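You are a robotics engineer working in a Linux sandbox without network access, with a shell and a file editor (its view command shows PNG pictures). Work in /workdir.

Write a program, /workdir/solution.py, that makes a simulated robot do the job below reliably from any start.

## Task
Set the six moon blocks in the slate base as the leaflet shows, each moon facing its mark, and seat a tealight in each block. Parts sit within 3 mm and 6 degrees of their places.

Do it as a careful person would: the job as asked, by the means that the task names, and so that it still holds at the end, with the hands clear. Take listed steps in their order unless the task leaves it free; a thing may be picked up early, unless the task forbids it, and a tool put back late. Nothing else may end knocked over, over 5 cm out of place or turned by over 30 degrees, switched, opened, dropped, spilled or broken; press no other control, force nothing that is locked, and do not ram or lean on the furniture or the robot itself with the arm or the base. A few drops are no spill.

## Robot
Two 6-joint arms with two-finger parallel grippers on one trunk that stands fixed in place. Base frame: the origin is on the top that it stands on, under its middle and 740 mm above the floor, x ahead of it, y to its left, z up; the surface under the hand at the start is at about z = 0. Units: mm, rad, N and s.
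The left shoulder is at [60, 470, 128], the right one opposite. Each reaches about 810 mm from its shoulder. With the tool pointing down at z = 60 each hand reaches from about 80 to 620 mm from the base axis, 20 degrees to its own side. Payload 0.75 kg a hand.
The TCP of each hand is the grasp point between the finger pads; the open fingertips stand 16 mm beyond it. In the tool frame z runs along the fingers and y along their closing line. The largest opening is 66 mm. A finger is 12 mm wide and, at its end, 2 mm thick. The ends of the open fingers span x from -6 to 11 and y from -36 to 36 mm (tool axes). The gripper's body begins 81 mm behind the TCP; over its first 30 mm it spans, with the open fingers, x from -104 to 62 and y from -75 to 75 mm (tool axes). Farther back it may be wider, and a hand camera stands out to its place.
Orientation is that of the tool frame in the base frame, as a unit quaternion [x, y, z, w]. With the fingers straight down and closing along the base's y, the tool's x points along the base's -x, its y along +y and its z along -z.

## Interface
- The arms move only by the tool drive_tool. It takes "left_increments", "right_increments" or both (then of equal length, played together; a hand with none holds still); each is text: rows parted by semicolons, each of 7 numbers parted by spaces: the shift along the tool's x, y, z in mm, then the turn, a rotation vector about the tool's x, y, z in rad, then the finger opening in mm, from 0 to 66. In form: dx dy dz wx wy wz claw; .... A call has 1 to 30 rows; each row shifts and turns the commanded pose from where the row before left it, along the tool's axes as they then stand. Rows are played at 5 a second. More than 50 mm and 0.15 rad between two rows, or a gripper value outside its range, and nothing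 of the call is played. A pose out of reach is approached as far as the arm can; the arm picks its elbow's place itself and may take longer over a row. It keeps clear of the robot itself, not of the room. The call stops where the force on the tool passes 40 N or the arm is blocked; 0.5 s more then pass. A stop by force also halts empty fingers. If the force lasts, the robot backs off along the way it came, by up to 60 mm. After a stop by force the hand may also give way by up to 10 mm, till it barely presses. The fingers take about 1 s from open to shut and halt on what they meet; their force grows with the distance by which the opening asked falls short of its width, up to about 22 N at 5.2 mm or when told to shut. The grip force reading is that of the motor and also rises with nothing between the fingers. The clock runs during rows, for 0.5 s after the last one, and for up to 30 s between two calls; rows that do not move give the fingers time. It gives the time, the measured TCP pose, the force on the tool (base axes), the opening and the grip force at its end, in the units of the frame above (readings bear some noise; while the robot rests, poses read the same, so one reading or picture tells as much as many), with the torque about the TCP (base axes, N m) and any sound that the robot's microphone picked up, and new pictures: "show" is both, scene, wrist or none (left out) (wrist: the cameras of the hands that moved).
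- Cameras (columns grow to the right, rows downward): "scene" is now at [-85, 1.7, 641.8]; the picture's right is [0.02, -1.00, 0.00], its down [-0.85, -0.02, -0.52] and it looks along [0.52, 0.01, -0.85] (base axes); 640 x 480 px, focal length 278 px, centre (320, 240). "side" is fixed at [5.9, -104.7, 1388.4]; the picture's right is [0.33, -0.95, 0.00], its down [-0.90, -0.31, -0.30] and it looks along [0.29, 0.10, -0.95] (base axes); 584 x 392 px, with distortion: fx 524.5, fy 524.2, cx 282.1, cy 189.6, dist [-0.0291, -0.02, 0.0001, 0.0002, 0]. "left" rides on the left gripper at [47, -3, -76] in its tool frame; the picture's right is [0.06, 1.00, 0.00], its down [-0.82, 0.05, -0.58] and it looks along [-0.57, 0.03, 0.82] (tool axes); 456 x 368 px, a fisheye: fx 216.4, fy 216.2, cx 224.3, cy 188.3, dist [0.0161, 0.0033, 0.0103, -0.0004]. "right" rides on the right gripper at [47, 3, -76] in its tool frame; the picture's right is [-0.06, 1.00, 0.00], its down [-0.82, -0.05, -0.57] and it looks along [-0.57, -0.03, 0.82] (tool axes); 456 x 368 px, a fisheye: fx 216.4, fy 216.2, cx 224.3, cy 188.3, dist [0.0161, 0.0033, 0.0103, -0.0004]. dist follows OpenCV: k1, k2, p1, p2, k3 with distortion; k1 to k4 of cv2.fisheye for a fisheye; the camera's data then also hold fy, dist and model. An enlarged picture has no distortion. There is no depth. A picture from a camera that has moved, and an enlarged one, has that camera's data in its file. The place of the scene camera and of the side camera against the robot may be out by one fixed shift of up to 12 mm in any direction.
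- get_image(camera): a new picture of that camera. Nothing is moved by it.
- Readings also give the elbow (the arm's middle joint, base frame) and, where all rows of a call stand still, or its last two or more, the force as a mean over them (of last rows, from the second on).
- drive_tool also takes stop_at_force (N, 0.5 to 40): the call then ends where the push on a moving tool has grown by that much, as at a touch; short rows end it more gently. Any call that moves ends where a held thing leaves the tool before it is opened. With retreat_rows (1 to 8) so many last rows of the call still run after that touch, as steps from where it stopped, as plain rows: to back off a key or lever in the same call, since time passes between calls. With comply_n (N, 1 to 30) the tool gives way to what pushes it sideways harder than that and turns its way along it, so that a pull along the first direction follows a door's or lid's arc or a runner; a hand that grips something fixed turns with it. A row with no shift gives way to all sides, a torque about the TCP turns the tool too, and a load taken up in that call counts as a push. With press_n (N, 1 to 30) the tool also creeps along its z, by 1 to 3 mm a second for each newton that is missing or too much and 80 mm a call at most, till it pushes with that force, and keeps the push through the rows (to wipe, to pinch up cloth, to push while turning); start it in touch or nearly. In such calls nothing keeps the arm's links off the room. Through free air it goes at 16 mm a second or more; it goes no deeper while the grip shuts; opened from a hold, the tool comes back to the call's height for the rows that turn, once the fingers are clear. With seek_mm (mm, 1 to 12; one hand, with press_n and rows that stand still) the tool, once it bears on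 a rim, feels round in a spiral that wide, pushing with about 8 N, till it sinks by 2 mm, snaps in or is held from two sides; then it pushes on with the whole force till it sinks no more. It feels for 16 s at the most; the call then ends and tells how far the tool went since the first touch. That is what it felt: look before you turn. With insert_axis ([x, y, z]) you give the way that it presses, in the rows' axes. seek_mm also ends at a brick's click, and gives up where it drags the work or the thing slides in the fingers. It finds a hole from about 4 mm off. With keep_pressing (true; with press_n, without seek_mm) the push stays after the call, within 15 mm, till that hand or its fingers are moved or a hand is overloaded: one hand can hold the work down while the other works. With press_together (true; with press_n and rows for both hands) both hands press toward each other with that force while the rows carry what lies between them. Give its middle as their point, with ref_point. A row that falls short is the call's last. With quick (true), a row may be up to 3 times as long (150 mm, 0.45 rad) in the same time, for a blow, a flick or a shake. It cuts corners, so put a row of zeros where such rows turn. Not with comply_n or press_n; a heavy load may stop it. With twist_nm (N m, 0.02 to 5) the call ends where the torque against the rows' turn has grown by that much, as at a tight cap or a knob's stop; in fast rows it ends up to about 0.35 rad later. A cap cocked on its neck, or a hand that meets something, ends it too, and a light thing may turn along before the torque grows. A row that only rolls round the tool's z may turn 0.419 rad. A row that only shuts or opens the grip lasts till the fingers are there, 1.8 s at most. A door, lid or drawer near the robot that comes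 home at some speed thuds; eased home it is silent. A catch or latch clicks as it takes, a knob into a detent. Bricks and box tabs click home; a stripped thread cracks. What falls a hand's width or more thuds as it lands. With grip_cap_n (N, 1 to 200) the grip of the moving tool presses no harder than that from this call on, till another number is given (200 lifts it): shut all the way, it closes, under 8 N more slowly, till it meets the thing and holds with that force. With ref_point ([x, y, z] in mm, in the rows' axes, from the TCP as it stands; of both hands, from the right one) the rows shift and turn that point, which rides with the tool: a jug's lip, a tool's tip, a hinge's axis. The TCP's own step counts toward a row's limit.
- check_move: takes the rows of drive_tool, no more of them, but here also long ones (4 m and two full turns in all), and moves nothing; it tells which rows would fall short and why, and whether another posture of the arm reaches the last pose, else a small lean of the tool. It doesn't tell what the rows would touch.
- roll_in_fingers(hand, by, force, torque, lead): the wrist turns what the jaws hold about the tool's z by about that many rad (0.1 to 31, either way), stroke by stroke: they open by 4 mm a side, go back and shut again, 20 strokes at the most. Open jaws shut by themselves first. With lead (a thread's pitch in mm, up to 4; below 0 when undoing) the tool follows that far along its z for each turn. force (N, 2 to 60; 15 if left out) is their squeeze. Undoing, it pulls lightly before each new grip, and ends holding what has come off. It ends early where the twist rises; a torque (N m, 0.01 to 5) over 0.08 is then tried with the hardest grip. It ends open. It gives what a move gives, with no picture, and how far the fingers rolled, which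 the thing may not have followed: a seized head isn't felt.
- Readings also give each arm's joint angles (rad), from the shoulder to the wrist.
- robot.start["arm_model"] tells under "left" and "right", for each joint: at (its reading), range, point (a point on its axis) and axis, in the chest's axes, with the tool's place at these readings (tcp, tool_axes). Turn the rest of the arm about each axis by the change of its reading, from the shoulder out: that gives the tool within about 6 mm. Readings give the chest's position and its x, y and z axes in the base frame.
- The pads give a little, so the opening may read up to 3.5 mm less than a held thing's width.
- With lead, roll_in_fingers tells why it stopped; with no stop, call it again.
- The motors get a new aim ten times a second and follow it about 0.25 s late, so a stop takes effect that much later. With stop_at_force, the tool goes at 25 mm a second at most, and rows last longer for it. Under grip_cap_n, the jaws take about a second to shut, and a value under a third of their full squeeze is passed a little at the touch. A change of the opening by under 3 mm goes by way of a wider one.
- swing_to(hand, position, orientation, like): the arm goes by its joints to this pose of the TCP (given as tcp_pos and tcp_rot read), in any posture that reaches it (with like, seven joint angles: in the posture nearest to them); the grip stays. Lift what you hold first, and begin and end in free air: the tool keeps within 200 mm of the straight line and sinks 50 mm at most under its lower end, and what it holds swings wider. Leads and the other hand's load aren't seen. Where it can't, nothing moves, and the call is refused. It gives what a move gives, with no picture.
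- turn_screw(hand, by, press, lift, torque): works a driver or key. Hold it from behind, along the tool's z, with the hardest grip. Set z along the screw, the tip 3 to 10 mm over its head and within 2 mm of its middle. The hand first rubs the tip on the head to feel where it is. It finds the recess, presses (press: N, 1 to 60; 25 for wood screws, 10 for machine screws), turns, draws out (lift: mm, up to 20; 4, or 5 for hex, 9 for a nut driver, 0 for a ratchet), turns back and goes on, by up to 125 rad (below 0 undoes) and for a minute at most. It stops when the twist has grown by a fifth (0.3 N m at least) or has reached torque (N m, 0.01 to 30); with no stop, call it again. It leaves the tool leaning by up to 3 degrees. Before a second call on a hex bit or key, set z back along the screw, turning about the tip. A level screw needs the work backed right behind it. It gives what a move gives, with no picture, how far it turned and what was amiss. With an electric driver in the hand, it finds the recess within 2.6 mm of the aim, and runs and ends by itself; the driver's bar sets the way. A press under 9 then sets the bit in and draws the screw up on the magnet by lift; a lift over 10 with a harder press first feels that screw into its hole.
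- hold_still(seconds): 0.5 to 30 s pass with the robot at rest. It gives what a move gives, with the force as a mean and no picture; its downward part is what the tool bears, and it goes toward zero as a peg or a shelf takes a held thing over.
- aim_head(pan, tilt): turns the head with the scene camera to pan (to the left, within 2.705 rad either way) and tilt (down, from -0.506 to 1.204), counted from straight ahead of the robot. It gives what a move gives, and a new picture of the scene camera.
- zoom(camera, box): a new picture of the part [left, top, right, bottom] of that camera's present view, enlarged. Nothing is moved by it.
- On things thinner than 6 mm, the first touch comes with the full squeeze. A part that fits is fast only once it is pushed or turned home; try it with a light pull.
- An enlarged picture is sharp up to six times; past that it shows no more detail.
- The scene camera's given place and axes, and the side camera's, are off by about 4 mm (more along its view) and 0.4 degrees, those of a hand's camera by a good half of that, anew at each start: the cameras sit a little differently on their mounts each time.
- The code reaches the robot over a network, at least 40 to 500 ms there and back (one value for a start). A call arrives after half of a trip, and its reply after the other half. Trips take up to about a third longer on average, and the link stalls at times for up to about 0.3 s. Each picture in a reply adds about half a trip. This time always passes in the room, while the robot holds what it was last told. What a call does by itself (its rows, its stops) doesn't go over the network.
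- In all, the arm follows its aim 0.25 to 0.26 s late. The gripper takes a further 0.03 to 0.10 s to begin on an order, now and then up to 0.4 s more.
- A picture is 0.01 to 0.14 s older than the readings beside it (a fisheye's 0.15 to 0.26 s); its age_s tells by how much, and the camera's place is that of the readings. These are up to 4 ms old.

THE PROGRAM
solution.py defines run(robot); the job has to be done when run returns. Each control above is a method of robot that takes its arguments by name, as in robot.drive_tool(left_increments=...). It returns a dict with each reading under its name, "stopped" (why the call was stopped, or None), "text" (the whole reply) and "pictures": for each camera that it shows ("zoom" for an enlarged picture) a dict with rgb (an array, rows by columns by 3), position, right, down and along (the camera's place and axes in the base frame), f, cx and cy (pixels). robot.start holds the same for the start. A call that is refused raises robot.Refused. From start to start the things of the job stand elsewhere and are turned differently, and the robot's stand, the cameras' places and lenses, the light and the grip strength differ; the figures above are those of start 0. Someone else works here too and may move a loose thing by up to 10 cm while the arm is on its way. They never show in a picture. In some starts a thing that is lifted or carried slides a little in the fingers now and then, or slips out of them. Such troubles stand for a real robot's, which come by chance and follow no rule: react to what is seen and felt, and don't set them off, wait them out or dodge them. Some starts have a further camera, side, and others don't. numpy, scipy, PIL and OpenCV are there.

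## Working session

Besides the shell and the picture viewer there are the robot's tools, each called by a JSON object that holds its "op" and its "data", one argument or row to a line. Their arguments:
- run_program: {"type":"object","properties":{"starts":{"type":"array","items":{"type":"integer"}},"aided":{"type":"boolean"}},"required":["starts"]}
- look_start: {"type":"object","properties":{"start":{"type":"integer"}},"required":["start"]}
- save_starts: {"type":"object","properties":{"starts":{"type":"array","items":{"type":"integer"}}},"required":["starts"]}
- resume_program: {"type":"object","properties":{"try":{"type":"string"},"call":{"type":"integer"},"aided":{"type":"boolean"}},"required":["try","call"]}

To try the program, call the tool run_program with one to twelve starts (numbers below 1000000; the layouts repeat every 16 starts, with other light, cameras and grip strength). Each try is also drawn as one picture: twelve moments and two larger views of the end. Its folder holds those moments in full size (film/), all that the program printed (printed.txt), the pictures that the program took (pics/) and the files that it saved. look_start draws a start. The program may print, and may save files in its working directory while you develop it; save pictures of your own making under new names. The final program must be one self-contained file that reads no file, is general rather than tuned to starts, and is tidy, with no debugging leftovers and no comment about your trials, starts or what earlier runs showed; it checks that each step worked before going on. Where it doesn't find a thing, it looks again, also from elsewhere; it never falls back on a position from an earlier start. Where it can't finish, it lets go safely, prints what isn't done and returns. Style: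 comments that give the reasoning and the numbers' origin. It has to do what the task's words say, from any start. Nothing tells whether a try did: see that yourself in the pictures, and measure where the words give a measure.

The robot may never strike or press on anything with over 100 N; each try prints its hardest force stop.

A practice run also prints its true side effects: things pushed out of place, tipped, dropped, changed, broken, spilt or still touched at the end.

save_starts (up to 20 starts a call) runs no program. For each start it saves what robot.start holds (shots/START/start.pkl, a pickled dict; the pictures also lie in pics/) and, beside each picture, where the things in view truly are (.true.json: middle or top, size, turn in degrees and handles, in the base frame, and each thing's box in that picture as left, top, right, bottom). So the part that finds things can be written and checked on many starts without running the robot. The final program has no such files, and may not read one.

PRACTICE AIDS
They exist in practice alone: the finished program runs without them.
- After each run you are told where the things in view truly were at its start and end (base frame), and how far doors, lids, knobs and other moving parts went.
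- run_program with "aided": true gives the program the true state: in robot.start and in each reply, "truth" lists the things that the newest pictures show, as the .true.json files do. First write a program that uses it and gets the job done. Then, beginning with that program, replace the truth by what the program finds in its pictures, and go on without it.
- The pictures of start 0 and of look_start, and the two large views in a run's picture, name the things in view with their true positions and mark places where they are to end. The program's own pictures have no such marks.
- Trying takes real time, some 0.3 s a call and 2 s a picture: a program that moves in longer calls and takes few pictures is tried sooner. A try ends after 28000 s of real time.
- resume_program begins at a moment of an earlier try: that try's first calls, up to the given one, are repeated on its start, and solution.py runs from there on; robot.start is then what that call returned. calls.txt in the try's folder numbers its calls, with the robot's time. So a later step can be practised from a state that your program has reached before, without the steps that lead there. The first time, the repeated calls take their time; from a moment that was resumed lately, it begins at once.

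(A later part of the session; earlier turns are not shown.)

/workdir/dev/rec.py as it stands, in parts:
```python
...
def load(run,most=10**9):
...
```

View /tmp/m.png

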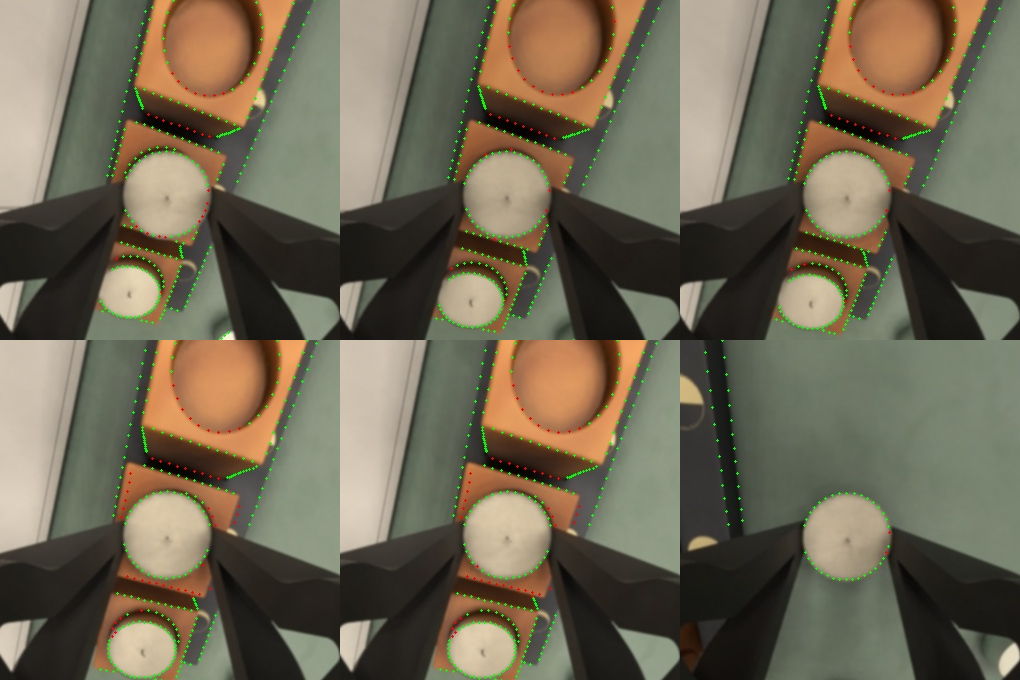

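```bash
cd /workdir; python3 - <<'EOF'
import sys,glob,os; sys.path.insert(0,'dev')
from rec import load
import numpy as np
np.set_printoptions(precision=1,suppress=True)
for run in sorted(glob.glob('runs/01[456]_*')):
    run=os.path.basename(run)
    try: log=load(run)
    except Exception: continue
    D=[e for e in log if e[0]=='drive_tool']; c=0
    for i,(n,a,o) in enumerate(D):
        if 'seek_mm' in a and c<3:
            c+=1; h='left' if 'left_increments' in a else 'right'; P=lambda k:np.array(D[k][2][h+'_tcp_pos'])
            print(run,'%.0fs'%(o['clock']-D[i-1][2]['clock']),'seek',P(i)-P(i-1),'F',o[h+'_contact_force'],'next',P(i+1)-P(i),'w%.0f'%D[i+1][2][h+'_width'],'then',P(i+2)-P(i+1),[l[-75:] for l in o['text'].split('\n') if not l.startswith(('left_','right_','clock','chest','head','truth')) and 'allow' not in l])
EOF
```

```text
014_start2 15s seek [ 0.6  1.4 -6.2] F [3.2, 4.5, 3.6] next [-0.2 -0.2 -0.5] w66 then [-1.7 -0.2 43. ] ['the right tool went since the first touch: [0.5, 1.6, -5.7]', 'gain, or is held from two sides; the commanded pose is now the measured one']
014_start2 7s seek [-1.3  1.8 -6.8] F [-3.1, 3.2, -0.4] next [0.1 0.1 0.1] w66 then [ 3.7  1.6 43.3] ['the left tool went since the first touch: [-1.3, 1.9, -6.9]', 'gain, or is held from two sides; the commanded pose is now the measured one']
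014_start2 4s seek [ 0.2  0.3 -6.8] F [0.9, -0.3, 3.0] next [-0.1  0.1  0. ] w66 then [ 1.4  0.2 42.9] ['the left tool went since the first touch: [0.2, 0.4, -6.6]', 'gain, or is held from two sides; the commanded pose is now the measured one']
015_start13 7s seek [-0.6  0.  -5.6] F [5.3, 4.7, 1.0] next [ 0.3 -0.3 -0.1] w66 then [-0.3  1.1 43.8] ['the right tool went since the first touch: [-0.5, 0.1, -5.7]', 'gain, or is held from two sides; the commanded pose is now the measured one']
016_start12 19s seek [-1.7  0.9 -6.9] F [-3.8, -15.1, 7.5] next [0.4 0.1 0.1] w66 then [-14.3  12.4  30.8] ['the right tool went since the first touch: [-1.6, 1.0, -0.4]']
016_start14 6s seek [-0.6 -0.5 -6.6] F [-4.9, -8.4, -1.4] next [0.8 0.9 0.3] w66 then [-1.3  2.  45. ] ['the right tool went since the first touch: [-0.6, -0.4, -6.5]', 'gain, or is held from two sides; the commanded pose is now the measured one']
016_start14 7s seek [-2.   0.7 -6.4] F [1.4, -1.9, 0.5] next [-0.1  2.5 10.6] w51 then [  2.6  -0.9 -12.6] ['the left tool went since the first touch: [-2.3, 0.7, -6.1]', 'gain, or is held from two sides; the commanded pose is now the measured one']
016_start14 18s seek [ 0.   0.5 -1.2] F [-0.7, -6.9, 8.1] next [0.3 4.6 3.2] w51 then [12.9  4.7  6.4] ['the left tool went since the first touch: [0.2, 0.9, -1.2]']
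016_start15 18s seek [0.2 2.4 0.2] F [-6.7, -3.0, 0.9] next [14.7 16.8  7.9] w51 then [-13.7 -15.   -1.9] ['the left tool went since the first touch: [0.2, 2.4, 0.3]']
016_start15 18s seek [ 1.8  1.1 -0.3] F [-12.4, -1.5, 5.9] next [7.3 4.3 8.6] w51 then [-9.7 -6.2  0. ] ['the left tool went since the first touch: [1.7, 1.6, -0.2]']
016_start15 18s seek [ 0.6  0.9 -0.3] F [-2.1, -1.3, 12.1] next [-16.4 -18.3  13.8] w51 then [11.6 15.  -3.6] ['the left tool went since the first touch: [0.6, 1.0, -0.3]']
016_start4 6s seek [-0.9  1.8 -6.9] F [1.5, -3.4, 0.9] next [ 0.   0.1 -0.1] w66 then [-2.3 -0.4 47.9] ['the left tool went since the first touch: [-1.6, 1.5, -7.0]', 'gain, or is held from two sides; the commanded pose is now the measured one']
016_start5 5s seek [ 0.1  0.  -6.7] F [2.6, 2.7, 3.1] next [-0.1 -0.1  0. ] w66 then [ 0.1  1.4 43.1] ['the right tool went since the first touch: [0.1, 0.2, -6.6]', 'gain, or is held from two sides; the commanded pose is now the measured one']
016_start9 19s seek [ 4.6  1.5 -4.1] F [-7.9, -1.9, 9.6] next [-113.   -23.4  -39.6] w37 then [-30.8 -13.9  -8.5] ['the left tool went since the first touch: [3.5, 1.6, 0.6]']
```

```bash
cd /workdir; ls; ls src dev; wc -l src/*; cat src/p0_head.py src/p1_geom.py
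```

```text
dev
pics
runs
shots
solution.py
src
start0
dev:
__pycache__
an1.py
an10.py
an2.py
an3.py
an4.py
an5.py
an6.py
an7.py
an8.py
an9.py
brief.py
build.py
core.py
ed.py
kin0.py
mont.py
notes.py
rec.py
show.py
sim.py
slides.py
state.py
t_collect.py
t_look.py
t_mem.py
t_moon.py
t_plan.py
t_survey.py
v0.py
x_fric.py
x_full.py
x_one.py
x_survey.py

src:
p0_head.py
p1_geom.py
p2_vision.py
p3_table.py
p4_arm.py
p5_hand.py
p6_plan.py
p7_job.py
   49 src/p0_head.py
  256 src/p1_geom.py
  243 src/p2_vision.py
  310 src/p3_table.py
  154 src/p4_arm.py
  303 src/p5_hand.py
   92 src/p6_plan.py
  257 src/p7_job.py
 1664 total
"""Set six moon blocks in the slate base and seat a tealight in each.

The parts have about 1 mm of play in their places, while the arms' readings are out by up
to a centimetre and several degrees. So everything is measured with the cameras, by fitting
the parts' known outlines to the pictures:

* the scene camera maps the table and checks every step afterwards;
* a hand's camera tells where that hand truly is in this map, and how it holds its part.

One arm works at a time while the other is parked. A part that no arm can take straight to
its place, or a block whose moon has not been seen yet, is first set down on a free spot.
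Units are mm and rad. Poses are 4x4 matrices; most functions also take stacks of them.
"""
import collections
import contextlib
import functools
import itertools

import cv2
import numpy as np
from scipy.optimize import linear_sum_assignment
from scipy.spatial import ConvexHull
from scipy.spatial.transform import Rotation

# The parts, as measured in enlarged pictures. A part's frame stands under its middle, z up.
# The base's x runs along the pockets; its marks, and a block's moon, are on the -y side.
BASE_SIZE = (400.0, 90.0, 16.0)
POCKETS = [((k - 2.5) * 64.0, 7.0) for k in range(6)]
POCKET_SIDE, POCKET_DEPTH = 54.0, 8.0
MARK_Y, MARK_RADIUS = -32.5, 10.0
BLOCK_SIDE, BLOCK_BEVEL = 52.0, 1.0
RECESS_RADIUS, RECESS_DEPTH = 20.1, 8.0
MOON_RADIUS, MOON_RISE = 16.0, 4.0          # the moon's middle is 4 mm above half height
TEALIGHT_RADIUS, TEALIGHT_HEIGHT = 19.0, 18.0
WAX_RADIUS, WAX_HEIGHT = 18.4, 17.0
LEAFLET_SIZE, LEAFLET_LEAN = (420.0, 297.0), np.radians(28)
# The leaflet's order: the fuller the moon, the taller its block. Name, height, lit width.
PHASES = [("thin crescent", 46.0, 4.5), ("wide crescent", 52.0, 10.5), ("half moon", 58.0, 16.0),
          ("gibbous moon", 64.0, 21.5), ("nearly full moon", 70.0, 26.5), ("full moon", 76.0, 32.0)]


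class Trouble(Exception):
    """A step did not work out; the job goes on from a fresh look at the table."""


class GivingUp(Exception):
    """Nothing is left to try."""


# ---------------------------------------------------------------- poses

def pose(R=np.eye(3), t=(0.0, 0.0, 0.0)):
    R, t = np.asarray(R, float), np.asarray(t, float)
    T = np.zeros(np.broadcast_shapes(R.shape[:-2], t.shape[:-1]) + (4, 4))
    T[..., :3, :3], T[..., :3, 3], T[..., 3, 3] = R, t, 1.0
    return T


def inv(T):
    R = np.swapaxes(T[..., :3, :3], -1, -2)
    return pose(R, -(R @ T[..., :3, 3:])[..., 0])


def twist(v):
    """The pose of a shift v[:3] and a rotation vector v[3:]."""
    v = np.asarray(v, float)
    if v.ndim == 1:
        return pose(cv2.Rodrigues(v[3:])[0], v[:3])
    return pose(Rotation.from_rotvec(v[:, 3:]).as_matrix(), v[:, :3])


def untwist(T):
    return np.concatenate([T[..., :3, 3], Rotation.from_matrix(T[..., :3, :3]).as_rotvec()], -1)


def shift(x=0.0, y=0.0, z=0.0):
    return pose(t=np.stack(np.broadcast_arrays(x, y, z), -1))


def turn(axis, angle):
    """The turn by an angle about axis 0, 1 or 2."""
    angle = np.asarray(angle, float)
    T = np.tile(np.eye(4), angle.shape + (1, 1))
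    i, j = (axis + 1) % 3, (axis + 2) % 3
    T[..., i, i] = T[..., j, j] = np.cos(angle)
    T[..., j, i], T[..., i, j] = np.sin(angle), -np.sin(angle)
    return T


def flat(x, y, yaw, z=0.0):
    return shift(x, y, z) @ turn(2, yaw)


def slid(T, v):
    """T moved over the table by v[:2] and turned by v[2] about the vertical through it."""
    v = np.asarray(v, float)
    return flat(T[0, 3] + v[..., 0], T[1, 3] + v[..., 1], v[..., 2]) @ shift(-T[0, 3], -T[1, 3]) @ T


def apply(T, points):
    return np.asarray(points, float) @ np.swapaxes(T[..., :3, :3], -1, -2) + (
        T[..., None, :3, 3] if T.ndim > 2 else T[:3, 3])


def yaw_of(T):
    return np.arctan2(T[..., 1, 0], T[..., 0, 0])


def lean_of(T):
    return np.arccos(np.clip(T[..., 2, 2], -1, 1))


def wrapped(angle):
    return (angle + np.pi) % (2 * np.pi) - np.pi


def norm(v):
    return np.sqrt(np.einsum("...i,...i", v, v))


def unit(v):
    return v / np.maximum(norm(v), 1e-9)[..., None]


def grid(*axes):
    return np.stack(np.meshgrid(*axes, indexing="ij"), -1).reshape(-1, len(axes)).astype(float)


# ---------------------------------------------------------------- shapes
# An outline is a table of edge samples: point (3), direction (3) and what the picture shows
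# to the left of that direction, as against the right. These three also name the colours.
BRIGHT, DARK, WOOD = range(3)


def line(a, b, left, step):
    a, b = np.asarray(a, float), np.asarray(b, float)
    n = max(3, int(norm(b - a) / step))
    along = (np.arange(n) + 1) / (n + 1)
    return np.c_[a + np.outer(along, b - a), np.tile(unit(b - a), (n, 1)), np.full(n, left)]


def circle(radius, z, left, n, sense=1):
    a = np.arange(n) * 2 * np.pi / n
    c, s = np.cos(a), np.sin(a)
    return np.c_[radius * c, radius * s, np.full(n, z), -sense * s, sense * c, 0 * a, np.full(n, left)]


class Solid:
    """A convex body, given by its corners."""
    vagueness = 0.0                         # by how many mm the edges in a picture may differ from its outline

    def __init__(self, corners):
        self.corners = np.asarray(corners, float)
        self.planes = np.unique(ConvexHull(self.corners).equations.round(6), axis=0)

    def hull_points(self):
        """The corners, and the points halfway between any two."""
        return np.unique((self.corners[:, None] + self.corners).reshape(-1, 3) / 2, axis=0)

    def hides(self, eye, points, grown):
        """Which points lie in or behind the body, grown by so much, as seen from the eye."""
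        start = self.planes[:, :3] @ eye + self.planes[:, 3] - grown
        rate = (points - eye) @ self.planes[:, :3].T
        crossing = -start / np.where(np.abs(rate) < 1e-9, 1e-9, rate)
        enter = np.where(rate < 0, crossing, 0.0).max(1)
        leave = np.where(rate >= 0, crossing, 1.0).min(1)
        return np.maximum(enter, 0.0) < np.minimum(leave, 1.0)


class Box(Solid):
    bevel = 0.0

    def __init__(self, x, y, z):
        self.half, self.middle, self.height = np.array([x, y, z]) / 2, np.array([0, 0, z / 2]), z
        super().__init__(self.middle + self.half * grid([-1, 1], [-1, 1], [-1, 1]))

    def distance(self, points):
        out = np.abs(points - self.middle) - self.half
        return norm(np.maximum(out, 0)) + np.minimum(out.max(-1), 0)

    def faces_seen(self, eye):
        """The normals of the faces turned to the eye."""
        return [n for n in np.r_[np.eye(3), -np.eye(3)] if n @ (eye - self.middle) > abs(n @ self.half)]

    def outline(self, eye, up, step):
        """The silhouette, and the creases beside the face that the light falls on."""
        seen, parts = self.faces_seen(eye), [np.zeros((0, 7))]
        core = self.half - self.bevel
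        for n, m in itertools.product(seen, np.r_[np.eye(3), -np.eye(3)]):
            if n @ m:
                continue
            along, middle = np.cross(n, m), self.middle + core * (n + m)
            if not any(m @ other > 0 for other in seen):
                left, out = self.colour, unit(np.cross(along, eye - middle))
            elif (n - m) @ up > 0.5:
                left, out = BRIGHT, unit(n + m)
            else:
                continue
            middle = middle + self.bevel * out
            parts.append(line(middle - core * along, middle + core * along, left, step))
        return np.vstack(parts)

    def skin(self, eye):
        """Points on the faces in view, where the picture should show the part's colour."""
        inner = grid(*[[-0.6, 0.0, 0.6]] * 3)
        return np.vstack([self.middle + self.half * (inner[inner @ n == 0] + n) for n in self.faces_seen(eye)])


class BlockShape(Box):
    colour, bevel, step, width = WOOD, BLOCK_BEVEL, 4.0, BLOCK_SIDE

    def __init__(self, phase):
        self.phase = phase
        self.name = PHASES[phase][0] + " block"
        super().__init__(BLOCK_SIDE, BLOCK_SIDE, PHASES[phase][1])

    def outline(self, eye, up, step):
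        edges = super().outline(eye, up, step)
        if eye[2] < self.height + 0.2 * norm(eye):
            return edges
        return np.vstack([edges, circle(RECESS_RADIUS, self.height, BRIGHT, int(120 / step), -1)])


class BaseShape(Box):
    colour, step, name, width = DARK, 6.0, "slate base", BASE_SIZE[1]

    def __init__(self):
        super().__init__(*BASE_SIZE)

    def outline(self, eye, up, step):
        rim = np.array([[-1, -1], [-1, 1], [1, 1], [1, -1], [-1, -1]]) * POCKET_SIDE / 2
        return np.vstack([super().outline(eye, up, step)] + [
            line([*(a + pocket), self.height], [*(b + pocket), self.height], BRIGHT, step)
            for pocket in POCKETS for a, b in zip(rim, rim[1:])])

    def skin(self, eye):
        return grid(np.linspace(-194, 194, 7), [-40, -10, 15, 40], [self.height])


class TealightShape(Solid):
    colour, step, name, height = BRIGHT, 3.0, "tealight", TEALIGHT_HEIGHT
    width, vagueness = 2 * TEALIGHT_RADIUS, 0.9         # the cup's rim is easily taken for the wax's edge
    middle = np.array([0, 0, TEALIGHT_HEIGHT / 2])

    def __init__(self):
        super().__init__(np.vstack([circle(TEALIGHT_RADIUS, z, 0, 12)[:, :3] for z in (0, self.height)]))

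    def distance(self, points):
        out = np.stack([norm(points[..., :2]) - TEALIGHT_RADIUS,
                        np.abs(points[..., 2] - self.height / 2) - self.height / 2], -1)
        return norm(np.maximum(out, 0)) + np.minimum(out.max(-1), 0)

    def outline(self, eye, up, step):
        """The wax's edge only, as the cup mirrors its surroundings. The near rim hides some."""
        edges = circle(WAX_RADIUS, WAX_HEIGHT, BRIGHT, int(120 / step))
        edges[edges[:, :2] @ eye[:2] > WAX_RADIUS ** 2, 2] = self.height
        return edges if eye[2] > self.height else edges[:0]

    def skin(self, eye):
        return np.vstack([circle(r, WAX_HEIGHT, 0, 8)[:, :3] for r in (6, 14)])


class LeafletShape(Solid):
    """The leaning board and the stand behind it; its frame is at the board's foot."""
    colour, step, name = BRIGHT, 12.0, "leaflet"

    def __init__(self):
        self.slope = np.array([0, np.sin(LEAFLET_LEAN), np.cos(LEAFLET_LEAN)])
        self.side, self.top = np.array([LEAFLET_SIZE[0] / 2, 0, 0]), LEAFLET_SIZE[1] * self.slope
        self.height, self.middle = self.top[2], self.top / 2
        super().__init__([s * self.side + p for s in (-1, 1)
                          for p in (np.zeros(3), self.top, self.top + [0, 50, 0], [0, 190, 0])])

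    def distance(self, points):
        return (points @ self.planes[:, :3].T + self.planes[:, 3]).max(-1)

    def outline(self, eye, up, step):
        frame = [-self.side, self.side, self.side + self.top, self.top - self.side, -self.side]
        return np.vstack([line(a, b, BRIGHT, step) for a, b in zip(frame, frame[1:])])

    def skin(self, eye):
        return grid(np.linspace(-0.9, 0.9, 7), [0.04, 0.2, 0.5]) @ [self.side, self.top]


@functools.lru_cache(maxsize=8)
class FingerShape(Solid):
    """A finger in the tool's frame. Its edges' slopes are from the hand camera's pictures."""
    step = 2.0

    def __init__(self, side, opening):
        self.side = side
        corners = np.array([[5, 0, 16], [-5, 0, 16], [5, 1.8, 16], [-5, 1.8, 16], [10.8, 17, -14],
                            [-15, 2.9, -14], [10.8, 2.9, -14], [20, 45, -45], [-15, 45, -45],
                            [20, 45, -81], [-25, 45, -81], [20, 5, -81], [-25, 5, -81]], float)
        super().__init__((corners + [0, opening / 2, 0]) * [1, side, 1])

    def outline(self, eye, up, step):
        pairs = [(4, 2), (0, 1), (1, 5)]
        return np.vstack([line(*self.corners[list(pair[::self.side])], DARK, step) for pair in pairs])


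BLOCKS, TEALIGHT = [BlockShape(k) for k in range(6)], TealightShape()
BASE, LEAFLET = BaseShape(), LeafletShape()
```

```bash
cd /workdir; cat src/p2_vision.py
```

```text
# ---------------------------------------------------------------- fitting shapes to pictures
# A "scene" is a list of (shape, pose in the camera's frame); its members hide each other.

class View:
    """An undistorted picture. Colours are judged against the mat's, which cancels the light."""

    def __init__(self, picture, mat=None):
        axes = np.c_[picture["right"], picture["down"], picture["along"]]
        self.given = pose(Rotation.from_matrix(axes).as_matrix(), picture["position"])
        self.f, self.centre = picture["f"], np.array([picture["cx"], picture["cy"]]) - 0.5
        self.size = np.array(picture["rgb"].shape[1::-1])
        rgb = cv2.GaussianBlur(picture["rgb"].astype(np.float32), (0, 0), 0.8)
        if mat is None:
            table = apply(inv(self.given), grid(range(100, 450, 15), range(-400, 400, 15), [0]))
            seen = sample(rgb, self.pixels(table[self.shows(table)]))
            mat = np.median(seen[seen[:, 1] > 0.7 * np.percentile(seen[:, 1], 80)], axis=0)
        self.mat, self.rgb = mat, rgb / mat
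        grey = self.rgb.mean(2)
        self.channels = np.dstack([grey, -grey, self.rgb[..., 0] - self.rgb[..., 1]])
        # Against the mat, wood is 1.8 times as red as green, wax 1.7 and paper 1.5 times as
        # bright, slate half as bright. The ramps lie between these and the mat's own 1.
        green = self.rgb[..., 1]
        wood = np.clip((self.rgb[..., 0] / (green + 0.05) - 1.2) / 0.2, 0, 1)
        self.colours = np.dstack([np.clip((green - 1.2) / 0.2, 0, 1) * (1 - wood),
                                  np.clip((0.8 - green) / 0.15, 0, 1) * (1 - wood), wood]).astype(np.float16)

    def pixels(self, points):
        return points[..., :2] / np.maximum(points[..., 2:], 1.0) * self.f + self.centre

    def shows(self, points):
        at = self.pixels(points)
        return (points[..., 2] > 10) & (at > 3).all(-1) & (at < self.size - 4).all(-1)

    def onto_plane(self, camera, pixels, z):
        """Where the rays through these pixels meet the level z."""
        rays = np.c_[(pixels - self.centre) / self.f, np.ones(len(pixels))] @ camera[:3, :3].T
        return camera[:3, 3] + rays * ((z - camera[2, 3]) / np.minimum(rays[:, 2], -1e-3))[:, None]

    def across(self, points, directions):
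        """The samples' pixels, and unit vectors that point to their right-hand side."""
        at = self.pixels(points)
        along = unit(self.pixels(points + 0.1 * directions) - at)
        return at, np.stack([-along[..., 1], along[..., 0]], -1)

    def match(self, poses, edges, blur):
        """How well an outline lies on the picture's edges in each of many poses, -1 to 1."""
        at, right = self.across(apply(poses, edges[:, :3]), edges[:, 3:6] @ poses[:, :3, :3].transpose(0, 2, 1))
        u, v = np.moveaxis(np.clip(np.rint(at), 0, self.size - 1).astype(int), -1, 0)
        down, along = (slope[v, u, edges[:, 6].astype(int)] for slope in slopes(self, blur))
        return np.tanh(-(along * right[..., 0] + down * right[..., 1]) * blur / 0.06).mean(1)

    def fill(self, poses, skin, colour):
        """The share of a skin's points that show the colour, in each of many poses."""
        at = np.clip(np.rint(self.pixels(apply(poses, skin))), 0, self.size - 1).astype(int)
        return self.colours[at[..., 1], at[..., 0], colour].mean(-1, dtype=float)

    def edges_near(self, T, edges, reach, innermost=False):
        """For each sample the likeliest or the innermost clear edge within reach: pixel, normal, weight."""
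        at, right = self.across(apply(T, edges[:, :3]), edges[:, 3:6] @ T[:3, :3].T)
        steps, rows = np.arange(-reach - 1, reach + 1.01, 0.5), np.arange(len(edges))
        profile = sum(sample(self.channels, (at + side * right[:, ::-1] * [1, -1])[:, None]
                             + steps[:, None] * right[:, None]) for side in (-1.2, 0, 1.2)) / 3
        profile = profile[rows, :, edges[:, 6].astype(int)]
        drop = profile[:, :-2] - profile[:, 2:]
        before, here, after, steps = drop[:, :-2], drop[:, 1:-1], drop[:, 2:], steps[2:-2]
        peaks = np.where((here >= before) & (here > after), here, 0)
        if innermost:
            best = np.argmax(np.clip(peaks, 0, 0.035) * (1 - steps / reach / 4), 1)
        else:
            best = np.argmax(np.sqrt(np.maximum(peaks, 0)) * np.exp(-0.5 * (steps / reach) ** 2), 1)
        a, b, c = before[rows, best], here[rows, best], after[rows, best]
        offset = steps[best] + np.clip(0.25 * (a - c) / np.minimum(a - 2 * b + c, -1e-9), -0.5, 0.5)
        # Grain makes slopes of about 0.01 a pixel, a real edge 0.05 or more.
        return at + right * offset[:, None], right, np.clip((peaks[rows, best] - 0.012) / 0.03, 0, 1)


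@functools.lru_cache(maxsize=6)
def slopes(view, blur):
    """The blurred channels' slopes downward and to the right; at the picture's border they are 0."""
    channels = cv2.GaussianBlur(view.channels, (0, 0), blur)
    both = [cv2.Sobel(channels, -1, dx, 1 - dx, ksize=1, scale=0.5) for dx in (0, 1)]
    for slope in both:
        slope[[0, -1]] = slope[:, [0, -1]] = 0
    return both


def in_batches(function, guesses, *rest):
    """Scores a few hundred guesses at a time, which keeps the arrays small."""
    return np.concatenate([function(batch, *rest) for batch in np.array_split(guesses, 1 + len(guesses) // 200)])


def sample(image, pixels):
    at = pixels.reshape(len(pixels), -1, 2).astype(np.float32)
    values = cv2.remap(image, at[..., 0], at[..., 1], cv2.INTER_LINEAR, borderMode=cv2.BORDER_REPLICATE)
    return values.reshape(pixels.shape[:-1] + image.shape[2:])


def in_sight(view, scene, k, points):
    """Which of these points of the scene's k-th member the picture shows."""
    points = apply(scene[k][1], points)
    seen = view.shows(points)
    for j, (shape, T) in enumerate(scene):
        if j != k and seen.any():
            back = inv(T)
            seen[seen] = ~shape.hides(back[:3, 3], apply(back, points[seen]), 0.7)
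    return seen


def outline_in(view, scene, k, up):
    """The visible edge samples of the k-th member, no denser than one in 4 pixels."""
    shape, T = scene[k]
    eye = inv(T)[:3, 3]
    edges = shape.outline(eye, up @ T[:3, :3], max(shape.step, 4 * norm(eye) / view.f))
    return edges[in_sight(view, scene, k, edges[:, :3])] if len(edges) else edges


class Fit:
    """Adjusts unknowns until the outlines lie on the pictures' edges.

    scenes(x) gives, for each picture, (view, camera pose, [(shape, pose)], members to fit).
    The unknowns are expected about 0 within `spread`; the search begins at `start` and
    narrows through `reaches` (pixels). Afterwards `seen` and `found` count, for each picture
    and member, the samples in view and those that have an edge within 1.2 pixels, or
    within the shape's vagueness.
    """

    def __init__(self, scenes, spread, reaches, start=None):
        self.scenes, spread = scenes, np.asarray(spread, float)
        self.x = np.zeros(len(spread)) if start is None else np.array(start, float)
        self.seen, self.found = {}, {}
        for reach in reaches:
            self.marks = self.find_edges(reach)
            if not self.marks:
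                return
            strength, slack = (np.concatenate([mark[k] for mark in self.marks.values()]) for k in (3, 4))
            miss = self.misses(self.x)
            slope = np.array([self.misses(self.x + 1e-4 * d) - miss for d in np.diag(spread)]).T / 1e-4
            step = np.zeros(len(spread))
            for _ in range(4):
                # Samples far off their edge have found some other edge, and count little.
                weight = strength / (1 + ((miss + slope @ step) / np.maximum(slack, max(0.7, reach / 3))) ** 2) ** 2
                normal = slope.T @ (slope * weight[:, None]) + np.eye(len(spread))
                step = -np.linalg.solve(normal, slope.T @ (weight * miss) + self.x / spread)
            self.x = self.x + step * spread
        good = iter((np.abs(self.misses(self.x)) < np.maximum(slack, 1.2)) & (strength > 0))
        for key, (edges, *_) in self.marks.items():
            self.seen[key], self.found[key] = len(edges), sum(itertools.islice(good, len(edges)))

    def find_edges(self, reach):
        marks = {}
        for n, (view, camera, members, wanted) in enumerate(self.scenes(self.x)):
            back = inv(camera)
            scene = [(shape, back @ T) for shape, T in members]
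            for k in wanted:
                (shape, T), edges = scene[k], outline_in(view, scene, k, camera[2, :3])
                slack = shape.vagueness * view.f / norm(T[:3, 3])
                if len(edges):
                    found = view.edges_near(T, edges, max(reach, round(slack + 0.5)), innermost=slack > 0)
                    marks[n, k] = (edges, *found, np.full(len(edges), slack))
        return marks

    def misses(self, x):
        scenes, out = self.scenes(x), []
        backs = [inv(camera) for _, camera, _, _ in scenes]
        for (n, k), (edges, at, right, *_) in self.marks.items():
            view, _, members, _ = scenes[n]
            out.append(((view.pixels(apply(backs[n] @ members[k][1], edges[:, :3])) - at) * right).sum(1))
        return np.concatenate(out)

    def support(self, *members, unseen=None):
        """The share of these members' visible outlines that was found, or `unseen` if too little shows."""
        keys = [key for key in self.seen if key[1] in members]
        seen = sum(self.seen[key] for key in keys)
        return sum(self.found[key] for key in keys) / seen if seen >= 10 else unseen


def narrow(score, guesses, blurs, rng):
    """Random search: keeps the best guesses and draws new ones about them, ever sharper."""
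    spread = guesses.std(0) * 1.5 * len(guesses) ** (-1 / guesses.shape[1])
    for blur in blurs:
        marks = score(guesses, blur)
        best = guesses[np.argsort(-marks)[:25]]
        guesses = np.vstack([best, np.repeat(best, 20, 0) + spread * rng.standard_normal((500, len(spread)))])
        spread = spread * 0.6
    return best[0], marks.max()


def search(view, camera, shape, rest, spots, yaws, rng):
    """The best pose for a shape that rests so, from guesses of its middle and its turn."""
    back, middle = inv(camera), apply(rest, shape.middle)
    rest = shift(-middle[0], -middle[1]) @ rest
    guesses = np.c_[spots[:, :2], yaws]
    eye = inv(back @ flat(*np.median(guesses, 0)) @ rest)[:3, 3]
    edges, skin = shape.outline(eye, rest[2, :3], 2 * shape.step), shape.skin(eye)
    if not len(edges):
        return flat(*guesses[0]) @ rest, -1.0

    def score(guesses, blur):
        poses = back @ flat(*guesses.T) @ rest
        marks = in_batches(view.fill, poses, skin, shape.colour)
        likely = np.argsort(-marks)[:1000]
        marks[likely] += 1 + 2 * in_batches(view.match, poses[likely], edges, blur)
        return marks

    blur = max(1.0, round(0.6 * shape.step * view.f / norm(eye)))
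    best, mark = narrow(score, guesses, (2 * blur, 1.5 * blur, blur, blur, max(1.0, blur / 2)), rng)
    return flat(*best) @ rest, mark


def moon_evidence(view, scene, k, up):
    """For each side of a block, from -y on round z: up to 1 if it shows the moon, to -1 if not."""
    (shape, T), evidence = scene[k], np.zeros(4)
    edges = outline_in(view, scene, k, up)
    if len(edges) < 15:
        return evidence
    # A side that seems plain counts only if the block truly is where the map has it, to a millimetre.
    slack = max(1.5, view.f / norm(T[:3, 3]))
    at, _, strength = view.edges_near(T, edges, int(slack) + 2)
    if np.mean((norm(at - view.pixels(apply(T, edges[:, :3]))) < slack) & (strength > 0)) < 0.65:
        return evidence
    # Every moon is lit along its disc's right rim. That strip is compared with the wood just outside.
    lit = PHASES[shape.phase][2]
    rise, part = grid(np.linspace(-0.55, 0.55, 9), [0.35, 0.5, 0.65]).T
    patch = np.c_[(MOON_RADIUS - part * min(lit, 9)) * np.sqrt(1 - rise ** 2), rise * MOON_RADIUS]
    plain = np.c_[MOON_RADIUS * np.sqrt(1 - rise ** 2) + 4.5, patch[:, 1]]
    spots = np.vstack([plain] + [patch + [aside, 0] for aside in (-1.5, 0, 1.5)])
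    spots = np.insert(spots + [0, shape.height / 2 + MOON_RISE], 1, -BLOCK_SIDE / 2, 1)
    for side in range(4):
        face = turn(2, side * np.pi / 2)
        eye = inv(T @ face)[:3, 3] - spots[0]
        sharpness = min(lit, 16) * view.f * -eye[1] / norm(eye) ** 2      # the lit part's width in pixels
        points = apply(face, spots)
        seen = in_sight(view, scene, k, points).reshape(4, -1).all(0)
        if -eye[1] < 0.2 * norm(eye) or sharpness < 2.5 or seen.mean() < 0.5:
            continue
        red, green, blue = np.moveaxis(sample(view.rgb, view.pixels(apply(T, points))).reshape(4, -1, 3)[:, seen], 2, 0)
        if np.median(red[0] / (green[0] + 0.05)) > 1.3:
            # A shadow darkens the wood as much as a moon does, but changes its share of green by under
            # 6 %, a moon by over 20 %. Blur can wipe out a narrow moon, so then its lack tells little.
            wood, *moon = green / (red + blue + 0.02)
            sign = np.clip((1 - np.median(moon / wood, 1).min() - 0.09) / 0.05, -1, 1)
            evidence[side] = sign * np.clip(sharpness / 4 if sign > 0 else sharpness / 3 - 1, 0, 1)
    return evidence
```

```bash
cd /workdir; cat src/p3_table.py
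```

```text
# ---------------------------------------------------------------- the map of the table

class Thing:
    def __init__(self, shape, T):
        self.shape, self.T = shape, T
        self.moon = np.zeros(4)             # for a block: the evidence for each side

    @property
    def middle(self):
        return apply(self.T, self.shape.middle)

    @property
    def top(self):
        return apply(self.T, self.shape.corners)[:, 2].max()

    @property
    def upright(self):
        return lean_of(self.T) < np.radians(8)

    def moon_side(self):
        """The side with the moon: seen to have it, or the only one not seen to be plain."""
        order = np.argsort(-self.moon)
        first, second = self.moon[order[:2]]
        return int(order[0]) if (first > 0.45 and second < 0.1) or (first > -0.1 and second < -0.45) else None


def seat(base, pocket):
    return base.T @ shift(*POCKETS[pocket], BASE.height - POCKET_DEPTH)


def recess(block):
    return block.T @ shift(z=block.shape.height - RECESS_DEPTH)


def along_sight(camera, point, z):
    """Where the camera's line of sight through a point meets the level z."""
    eye = camera[:3, 3]
    return eye + (point - eye) * (z - eye[2]) / (point[2] - eye[2])


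class Table:
    """What stands where. The map's frame is the scene camera's, levelled on the table."""

    def __init__(self, robot, shoulders):
        self.robot, self.shoulders = robot, shoulders
        self.rng = np.random.default_rng(0)
        self.correction, self.mat = np.eye(4), None
        self.things = []
        # The robot's own parts, as the scene camera shows them: the pole, its foot, the arms' feet.
        self.fixtures = [(Box(50, 50, 700), np.eye(4)), (Box(100, 100, 40), np.eye(4))] + [
            (Box(*size), shift(*shoulder[:2])) for shoulder in shoulders for size in ((140, 140, 190), (210, 210, 25))]

    def first(self, shape):
        return next((thing for thing in self.things if thing.shape is shape), None)

    @property
    def blocks(self):
        return [thing for thing in self.things if thing.shape in BLOCKS]

    @property
    def tealights(self):
        return [thing for thing in self.things if thing.shape is TEALIGHT]

    def members(self, *without):
        return [(thing.shape, thing.T) for thing in self.things if thing not in without]

    def missing(self):
        return [shape for shape in [BASE] + BLOCKS if not self.first(shape)] + [TEALIGHT] * (6 - len(self.tealights))

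    def within_reach(self, points):
        """Where a loose thing can lie: in an arm's reach, off the arms' feet and the pole."""
        away = np.min([norm(points[:, :2] - shoulder[:2]) for shoulder in self.shoulders], 0)
        return ((away > 125) & (away < 730) & (np.abs(points[:, 1]) < 590) & (points[:, 0] > -130)
                & (norm(points[:, :2]) > 55))

    def clearance(self, poses, points, *without):
        """For each pose, the least distance of these points from the things, the robot and the table."""
        points = apply(poses, points).astype(np.float32)
        # The table is known to a millimetre and fingers must work near it, so it counts for less.
        room = 3 * points[..., 2].min(-1)
        low, high = points.min(-2), points.max(-2)
        for shape, T in self.members(*without) + self.fixtures:
            corners = apply(T, shape.corners)
            near = (low < corners.max(0) + 40).all(-1) & (high > corners.min(0) - 40).all(-1)
            room[near] = np.minimum(room[near], shape.distance(apply(inv(T), points[near].reshape(-1, 3))).reshape(
                -1, points.shape[-2]).min(-1))
        return np.minimum(room, 40)

    def free_spots(self, thing):
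        """Poses in which a thing could be set down; first those that have room and suit both arms."""
        spots = grid(range(70, 520, 20), range(-400, 401, 20), [10])
        room = np.min([shape.distance(apply(inv(T), spots)) for shape, T in self.members(thing) + self.fixtures], 0)
        # Whichever way it is turned, a part stays at least 6 mm from the others.
        spare = room - norm(thing.shape.corners[:, :2]).max()
        order = np.argsort(np.abs(spots[:, 1]) + 0.3 * np.abs(spots[:, 0] - 200) + 0.1 * norm(spots - thing.middle)
                           + 5 * np.maximum(50 - spare, 0))
        return shift(*spots[order[spare[order] > 6], :2].T)

    def intruders(self, thing, T):
        """The loose things that take up some of the room that a thing needs at the pose T."""
        return [other for other in self.blocks + self.tealights if other is not thing and thing.shape.distance(
            apply(inv(T) @ other.T, other.shape.hull_points())).min() < -3 and not (
                other.shape in BLOCKS and norm(recess(other)[:3, 3] - T[:3, 3]) < 3)]

    @contextlib.contextmanager
    def pretending(self, things):
        """For planning: the table as it would be with these things on it."""
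        real, self.things = self.things, things
        try:
            yield
        finally:
            self.things = real

    # ---- scene camera

    def camera(self, view):
        return self.correction @ view.given

    def overview(self):
        self.whole = View(self.robot.get_image(camera="scene")["pictures"]["scene"], self.mat)
        self.mat = self.whole.mat
        return self.whole

    def closeup(self, points):
        """An enlarged picture that holds these points; past six times it would not be sharper."""
        at = self.whole.pixels(apply(inv(self.camera(self.whole)), points))
        size = self.whole.size
        half = size / 2 * np.clip(((np.ptp(at, axis=0) + 16) / size).max(), 1 / 6, 1)
        middle = np.clip((at.min(0) + at.max(0)) / 2, half, size - half)
        box = [int(round(value)) for value in np.r_[middle - half, middle + half]]
        return View(self.robot.zoom(camera="scene", box=box)["pictures"]["zoom"], self.mat)

    def read_moons(self, view, camera, extra=()):
        scene = [(shape, inv(camera) @ T) for shape, T in self.members() + list(extra)]
        for k, thing in enumerate(self.things):
            if thing.shape in BLOCKS:
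                evidence = moon_evidence(view, scene, k, camera[2, :3])
                thing.moon = np.where(np.abs(evidence) > 0.8 * np.abs(thing.moon), evidence, thing.moon)

    def refit(self, thing, view, camera, extra=(), loose=0.0):
        """Fits a thing's place on the level where it stands; gives its pose and the support.

        `loose` lets height and lean give by so many mm, for a camera that is not yet levelled.
        """
        others = self.members(thing) + list(extra)

        def place(x):
            return slid(thing.T, x[:3]) @ twist([0, 0, x[3], x[4], x[5], 0])

        reach = int(np.clip(4 * view.f / norm(thing.middle - camera[:3, 3]), 3, 9))
        fit = Fit(lambda x: [(view, camera, [(thing.shape, place(x))] + others, [0])],
                  [5, 5, 0.1, loose + 1e-3, loose / 700 + 1e-6, loose / 700 + 1e-6], (reach, reach, 3, 2))
        return place(fit.x), fit.support(0)

    def unexplained(self, view, camera, colour, level, extra):
        """Patches of a colour that no known thing accounts for, as pixels, the largest first."""
        mask = (view.colours[..., colour] > 0.5).astype(np.uint8)
        for shape, T in self.members() + list(extra):
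            corners = apply(inv(camera) @ T, shape.corners)
            if (corners[:, 2] > 5).all() and not (shape is BASE and colour == WOOD) and not (
                    shape in BLOCKS and colour == BRIGHT):
                hull = cv2.convexHull(np.rint(view.pixels(corners)).astype(np.int32))
                cv2.fillConvexPoly(mask, hull, 0)
                cv2.polylines(mask, [hull], True, 0, 3)
        outside = ~self.within_reach(view.onto_plane(camera, np.c_[columns, rows], level))
        mask[rows[outside], columns[outside]] = 0
        count, labels = cv2.connectedComponents(cv2.morphologyEx(mask, cv2.MORPH_OPEN, np.ones((3, 3), np.uint8)))
        return sorted((np.argwhere(labels == k)[:, ::-1] for k in range(1, count)), key=len, reverse=True)

    def stances(self, shape, camera, spot):
        """The ways in which a shape may rest on the line of sight through this spot."""
        levels = [0.0]
        for thing in self.things:
            if thing.shape is BASE or (thing.shape in BLOCKS and shape is TEALIGHT):
                above = along_sight(camera, spot, thing.top + shape.height / 2) - [0, 0, shape.height / 2]
                if thing.shape.distance(apply(inv(thing.T), above)) < 20:
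                    levels += [thing.top - POCKET_DEPTH, thing.top]
        return [shift(z=z) for z in levels]

    def has_room(self, thing):
        """Whether a thing could be where it seems: in a pocket, in a recess or outside the others."""
        points = apply(thing.T, thing.shape.hull_points())
        for other in self.things:
            if other.shape is BASE:
                hollows, width = [seat(other, pocket) for pocket in range(6)], POCKET_SIDE
            else:
                hollows, width = [recess(other)] * (other.shape in BLOCKS), 2 * RECESS_RADIUS
            inside = any(np.abs(apply(inv(T), thing.T[:3, 3])).max() < (width - thing.shape.width) / 2 + 2 for T in hollows)
            if not inside and other.shape.distance(apply(inv(other.T), points)).min() < -4:
                return False
        return True

    def identify(self, view, camera, patch, shapes, extra, loose):
        """Looks for one of these shapes at a patch of table points; gives a Thing or None."""
        tries, pixels = [], view.pixels(apply(inv(camera), patch))
        for shape in shapes:
            count = 20000 if shape is BASE else 3000
            for rest in self.stances(shape, camera, patch.mean(0)):
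                spots = view.onto_plane(camera, self.rng.choice(pixels, count), apply(rest, shape.middle)[2])
                spots += self.rng.normal(0, 8, spots.shape)
                # A block's outline repeats each quarter turn, the base's nearly each half turn.
                yaws = np.arctan2(*(spots[:, :2] - camera[:2, 3]).T[::-1]) + self.rng.uniform(0, np.pi / 2, count)
                if shape is BASE:
                    yaws = self.rng.uniform(-np.pi, 0, count)
                T, mark = search(view, camera, shape, rest, spots, yaws, self.rng)
                tries += [(mark, shape, T)] + [(mark, shape, T @ turn(2, np.pi))] * (shape is BASE)
        best, found = 0.7, None
        for _, shape, T in sorted(tries, key=lambda entry: -entry[0])[:5]:
            thing = Thing(shape, T)
            fitted, support = self.refit(thing, view, camera, extra, loose)
            spot = along_sight(camera, apply(fitted, shape.middle), thing.middle[2])
            thing.T = turn(2, yaw_of(fitted @ inv(T))) @ T
            thing.T[:2, 3] += (spot - thing.middle)[:2]
            skin = shape.skin((inv(thing.T) @ camera)[:3, 3])
            note("identify", locals())
            if (support or 0) > best and view.fill(inv(camera) @ thing.T, skin, shape.colour) > 0.5 and self.has_room(thing):
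                best, found = support, thing
        return found

    def discover(self, view, camera, enlarge, extra=(), loose=0.0):
        """Adds the missing things that a picture shows. Gives the pictures they were found in."""
        pictures = []
        for group, area in (([BASE], 8000), (BLOCKS, 500), ([TEALIGHT], 250)):
            level, refused = min(group[0].height / 2, 30), []
            while shapes := [shape for shape in group if shape in self.missing()]:
                patches = [view.onto_plane(camera, pixels, level)
                           for pixels in self.unexplained(view, camera, group[0].colour, level, extra)]
                patches = [patch for patch in patches
                           if len(patch) * (norm(patch.mean(0) - camera[:3, 3]) / view.f) ** 2 > area
                           and all(norm(patch.mean(0) - old) > 15 for old in refused)]
                if not patches or len(refused) > 5:
                    break
                close = self.closeup(patches[0]) if enlarge else view
                eye = self.camera(close) if enlarge else camera
                thing = self.identify(close, eye, patches[0], shapes, extra, loose)
                if thing:
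                    self.things.append(thing)
                    pictures.append((close, thing))
                else:
                    refused.append(patches[0].mean(0))
        return pictures

    def find_leaflet(self, view):
        """The leaflet stands beyond the work and faces the robot. The arms must keep off it."""
        guesses = self.rng.uniform([300, -450, -2.1], [900, 450, -1.05], (36000, 3))
        self.things = [thing for thing in self.things if thing.shape is not LEAFLET]
        T, _ = search(view, self.camera(view), LEAFLET, np.eye(4), guesses, guesses[:, 2], self.rng)
        leaflet = Thing(LEAFLET, T)
        leaflet.T, support = self.refit(leaflet, view, self.camera(view))
        if (support or 0) > 0.5:
            self.things.append(leaflet)

    def level(self, pictures):
        """Corrects the scene camera's height and lean so that the things have their true sizes."""
        things, before = list(self.things), self.correction
        eye = shift(*self.camera(self.whole)[:3, 3])

        def correction(x):
            return eye @ twist([0, 0, x[0], x[1], x[2], 0]) @ inv(eye) @ before

        def scenes(x):
            members = [(thing.shape, slid(thing.T, v)) for thing, v in zip(things, x[3:].reshape(-1, 3))]
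            return [(view, correction(x) @ view.given, members, [things.index(thing)])
                    for view, thing in pictures]

        fit = Fit(scenes, [10, 0.01, 0.01] + [20, 20, 0.1] * len(things), (9, 8, 6, 4, 3, 2, 2))
        self.correction = correction(fit.x)
        for thing, v in zip(things, fit.x[3:].reshape(-1, 3)):
            thing.T = slid(thing.T, v)

    def first_survey(self):
        # At this tilt the picture reaches from behind the pole to the leaflet's top.
        self.robot.aim_head(pan=0.0, tilt=1.0)
        view = self.overview()
        self.find_leaflet(view)
        pictures = self.discover(view, self.camera(view), True, loose=10.0)
        self.level(pictures)
        self.find_leaflet(view)
        for close, _ in pictures:
            self.read_moons(close, self.camera(close))

    def survey(self, *doubtful):
        """Checks every thing against new pictures, and finds those that are elsewhere now."""
        view, pictures, base = self.overview(), [], self.first(BASE)
        camera = self.camera(view)
        if not self.first(LEAFLET):
            self.find_leaflet(view)
        if base:
            pictures.append(self.closeup(np.vstack([apply(shift(z=z) @ base.T, BASE.corners) for z in (0, 80)])))
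        for thing in [thing for thing in self.things if thing.shape is not LEAFLET]:
            on_base = base and BASE.distance(apply(inv(base.T), thing.middle * [1, 1, 0])) < 1
            picture = pictures[0] if on_base else view
            T, support = self.refit(thing, picture, self.camera(picture))
            moved = norm(apply(T, thing.shape.corners) - apply(thing.T, thing.shape.corners)).max()
            note("check", locals())
            if thing in doubtful or (support is not None and (support < 0.7 or moved > 3)):
                pictures.append(self.closeup(apply(thing.T, thing.shape.corners)))
                T, support = self.refit(thing, pictures[-1], self.camera(pictures[-1]))
                note("closeup", locals())
            elif not on_base:
                continue
            if support is not None and support > 0.65:
                thing.T = T
            elif support is not None:
                self.things.remove(thing)
        for picture in pictures + [picture for picture, _ in self.discover(view, camera, True)]:
            self.read_moons(picture, self.camera(picture))
```

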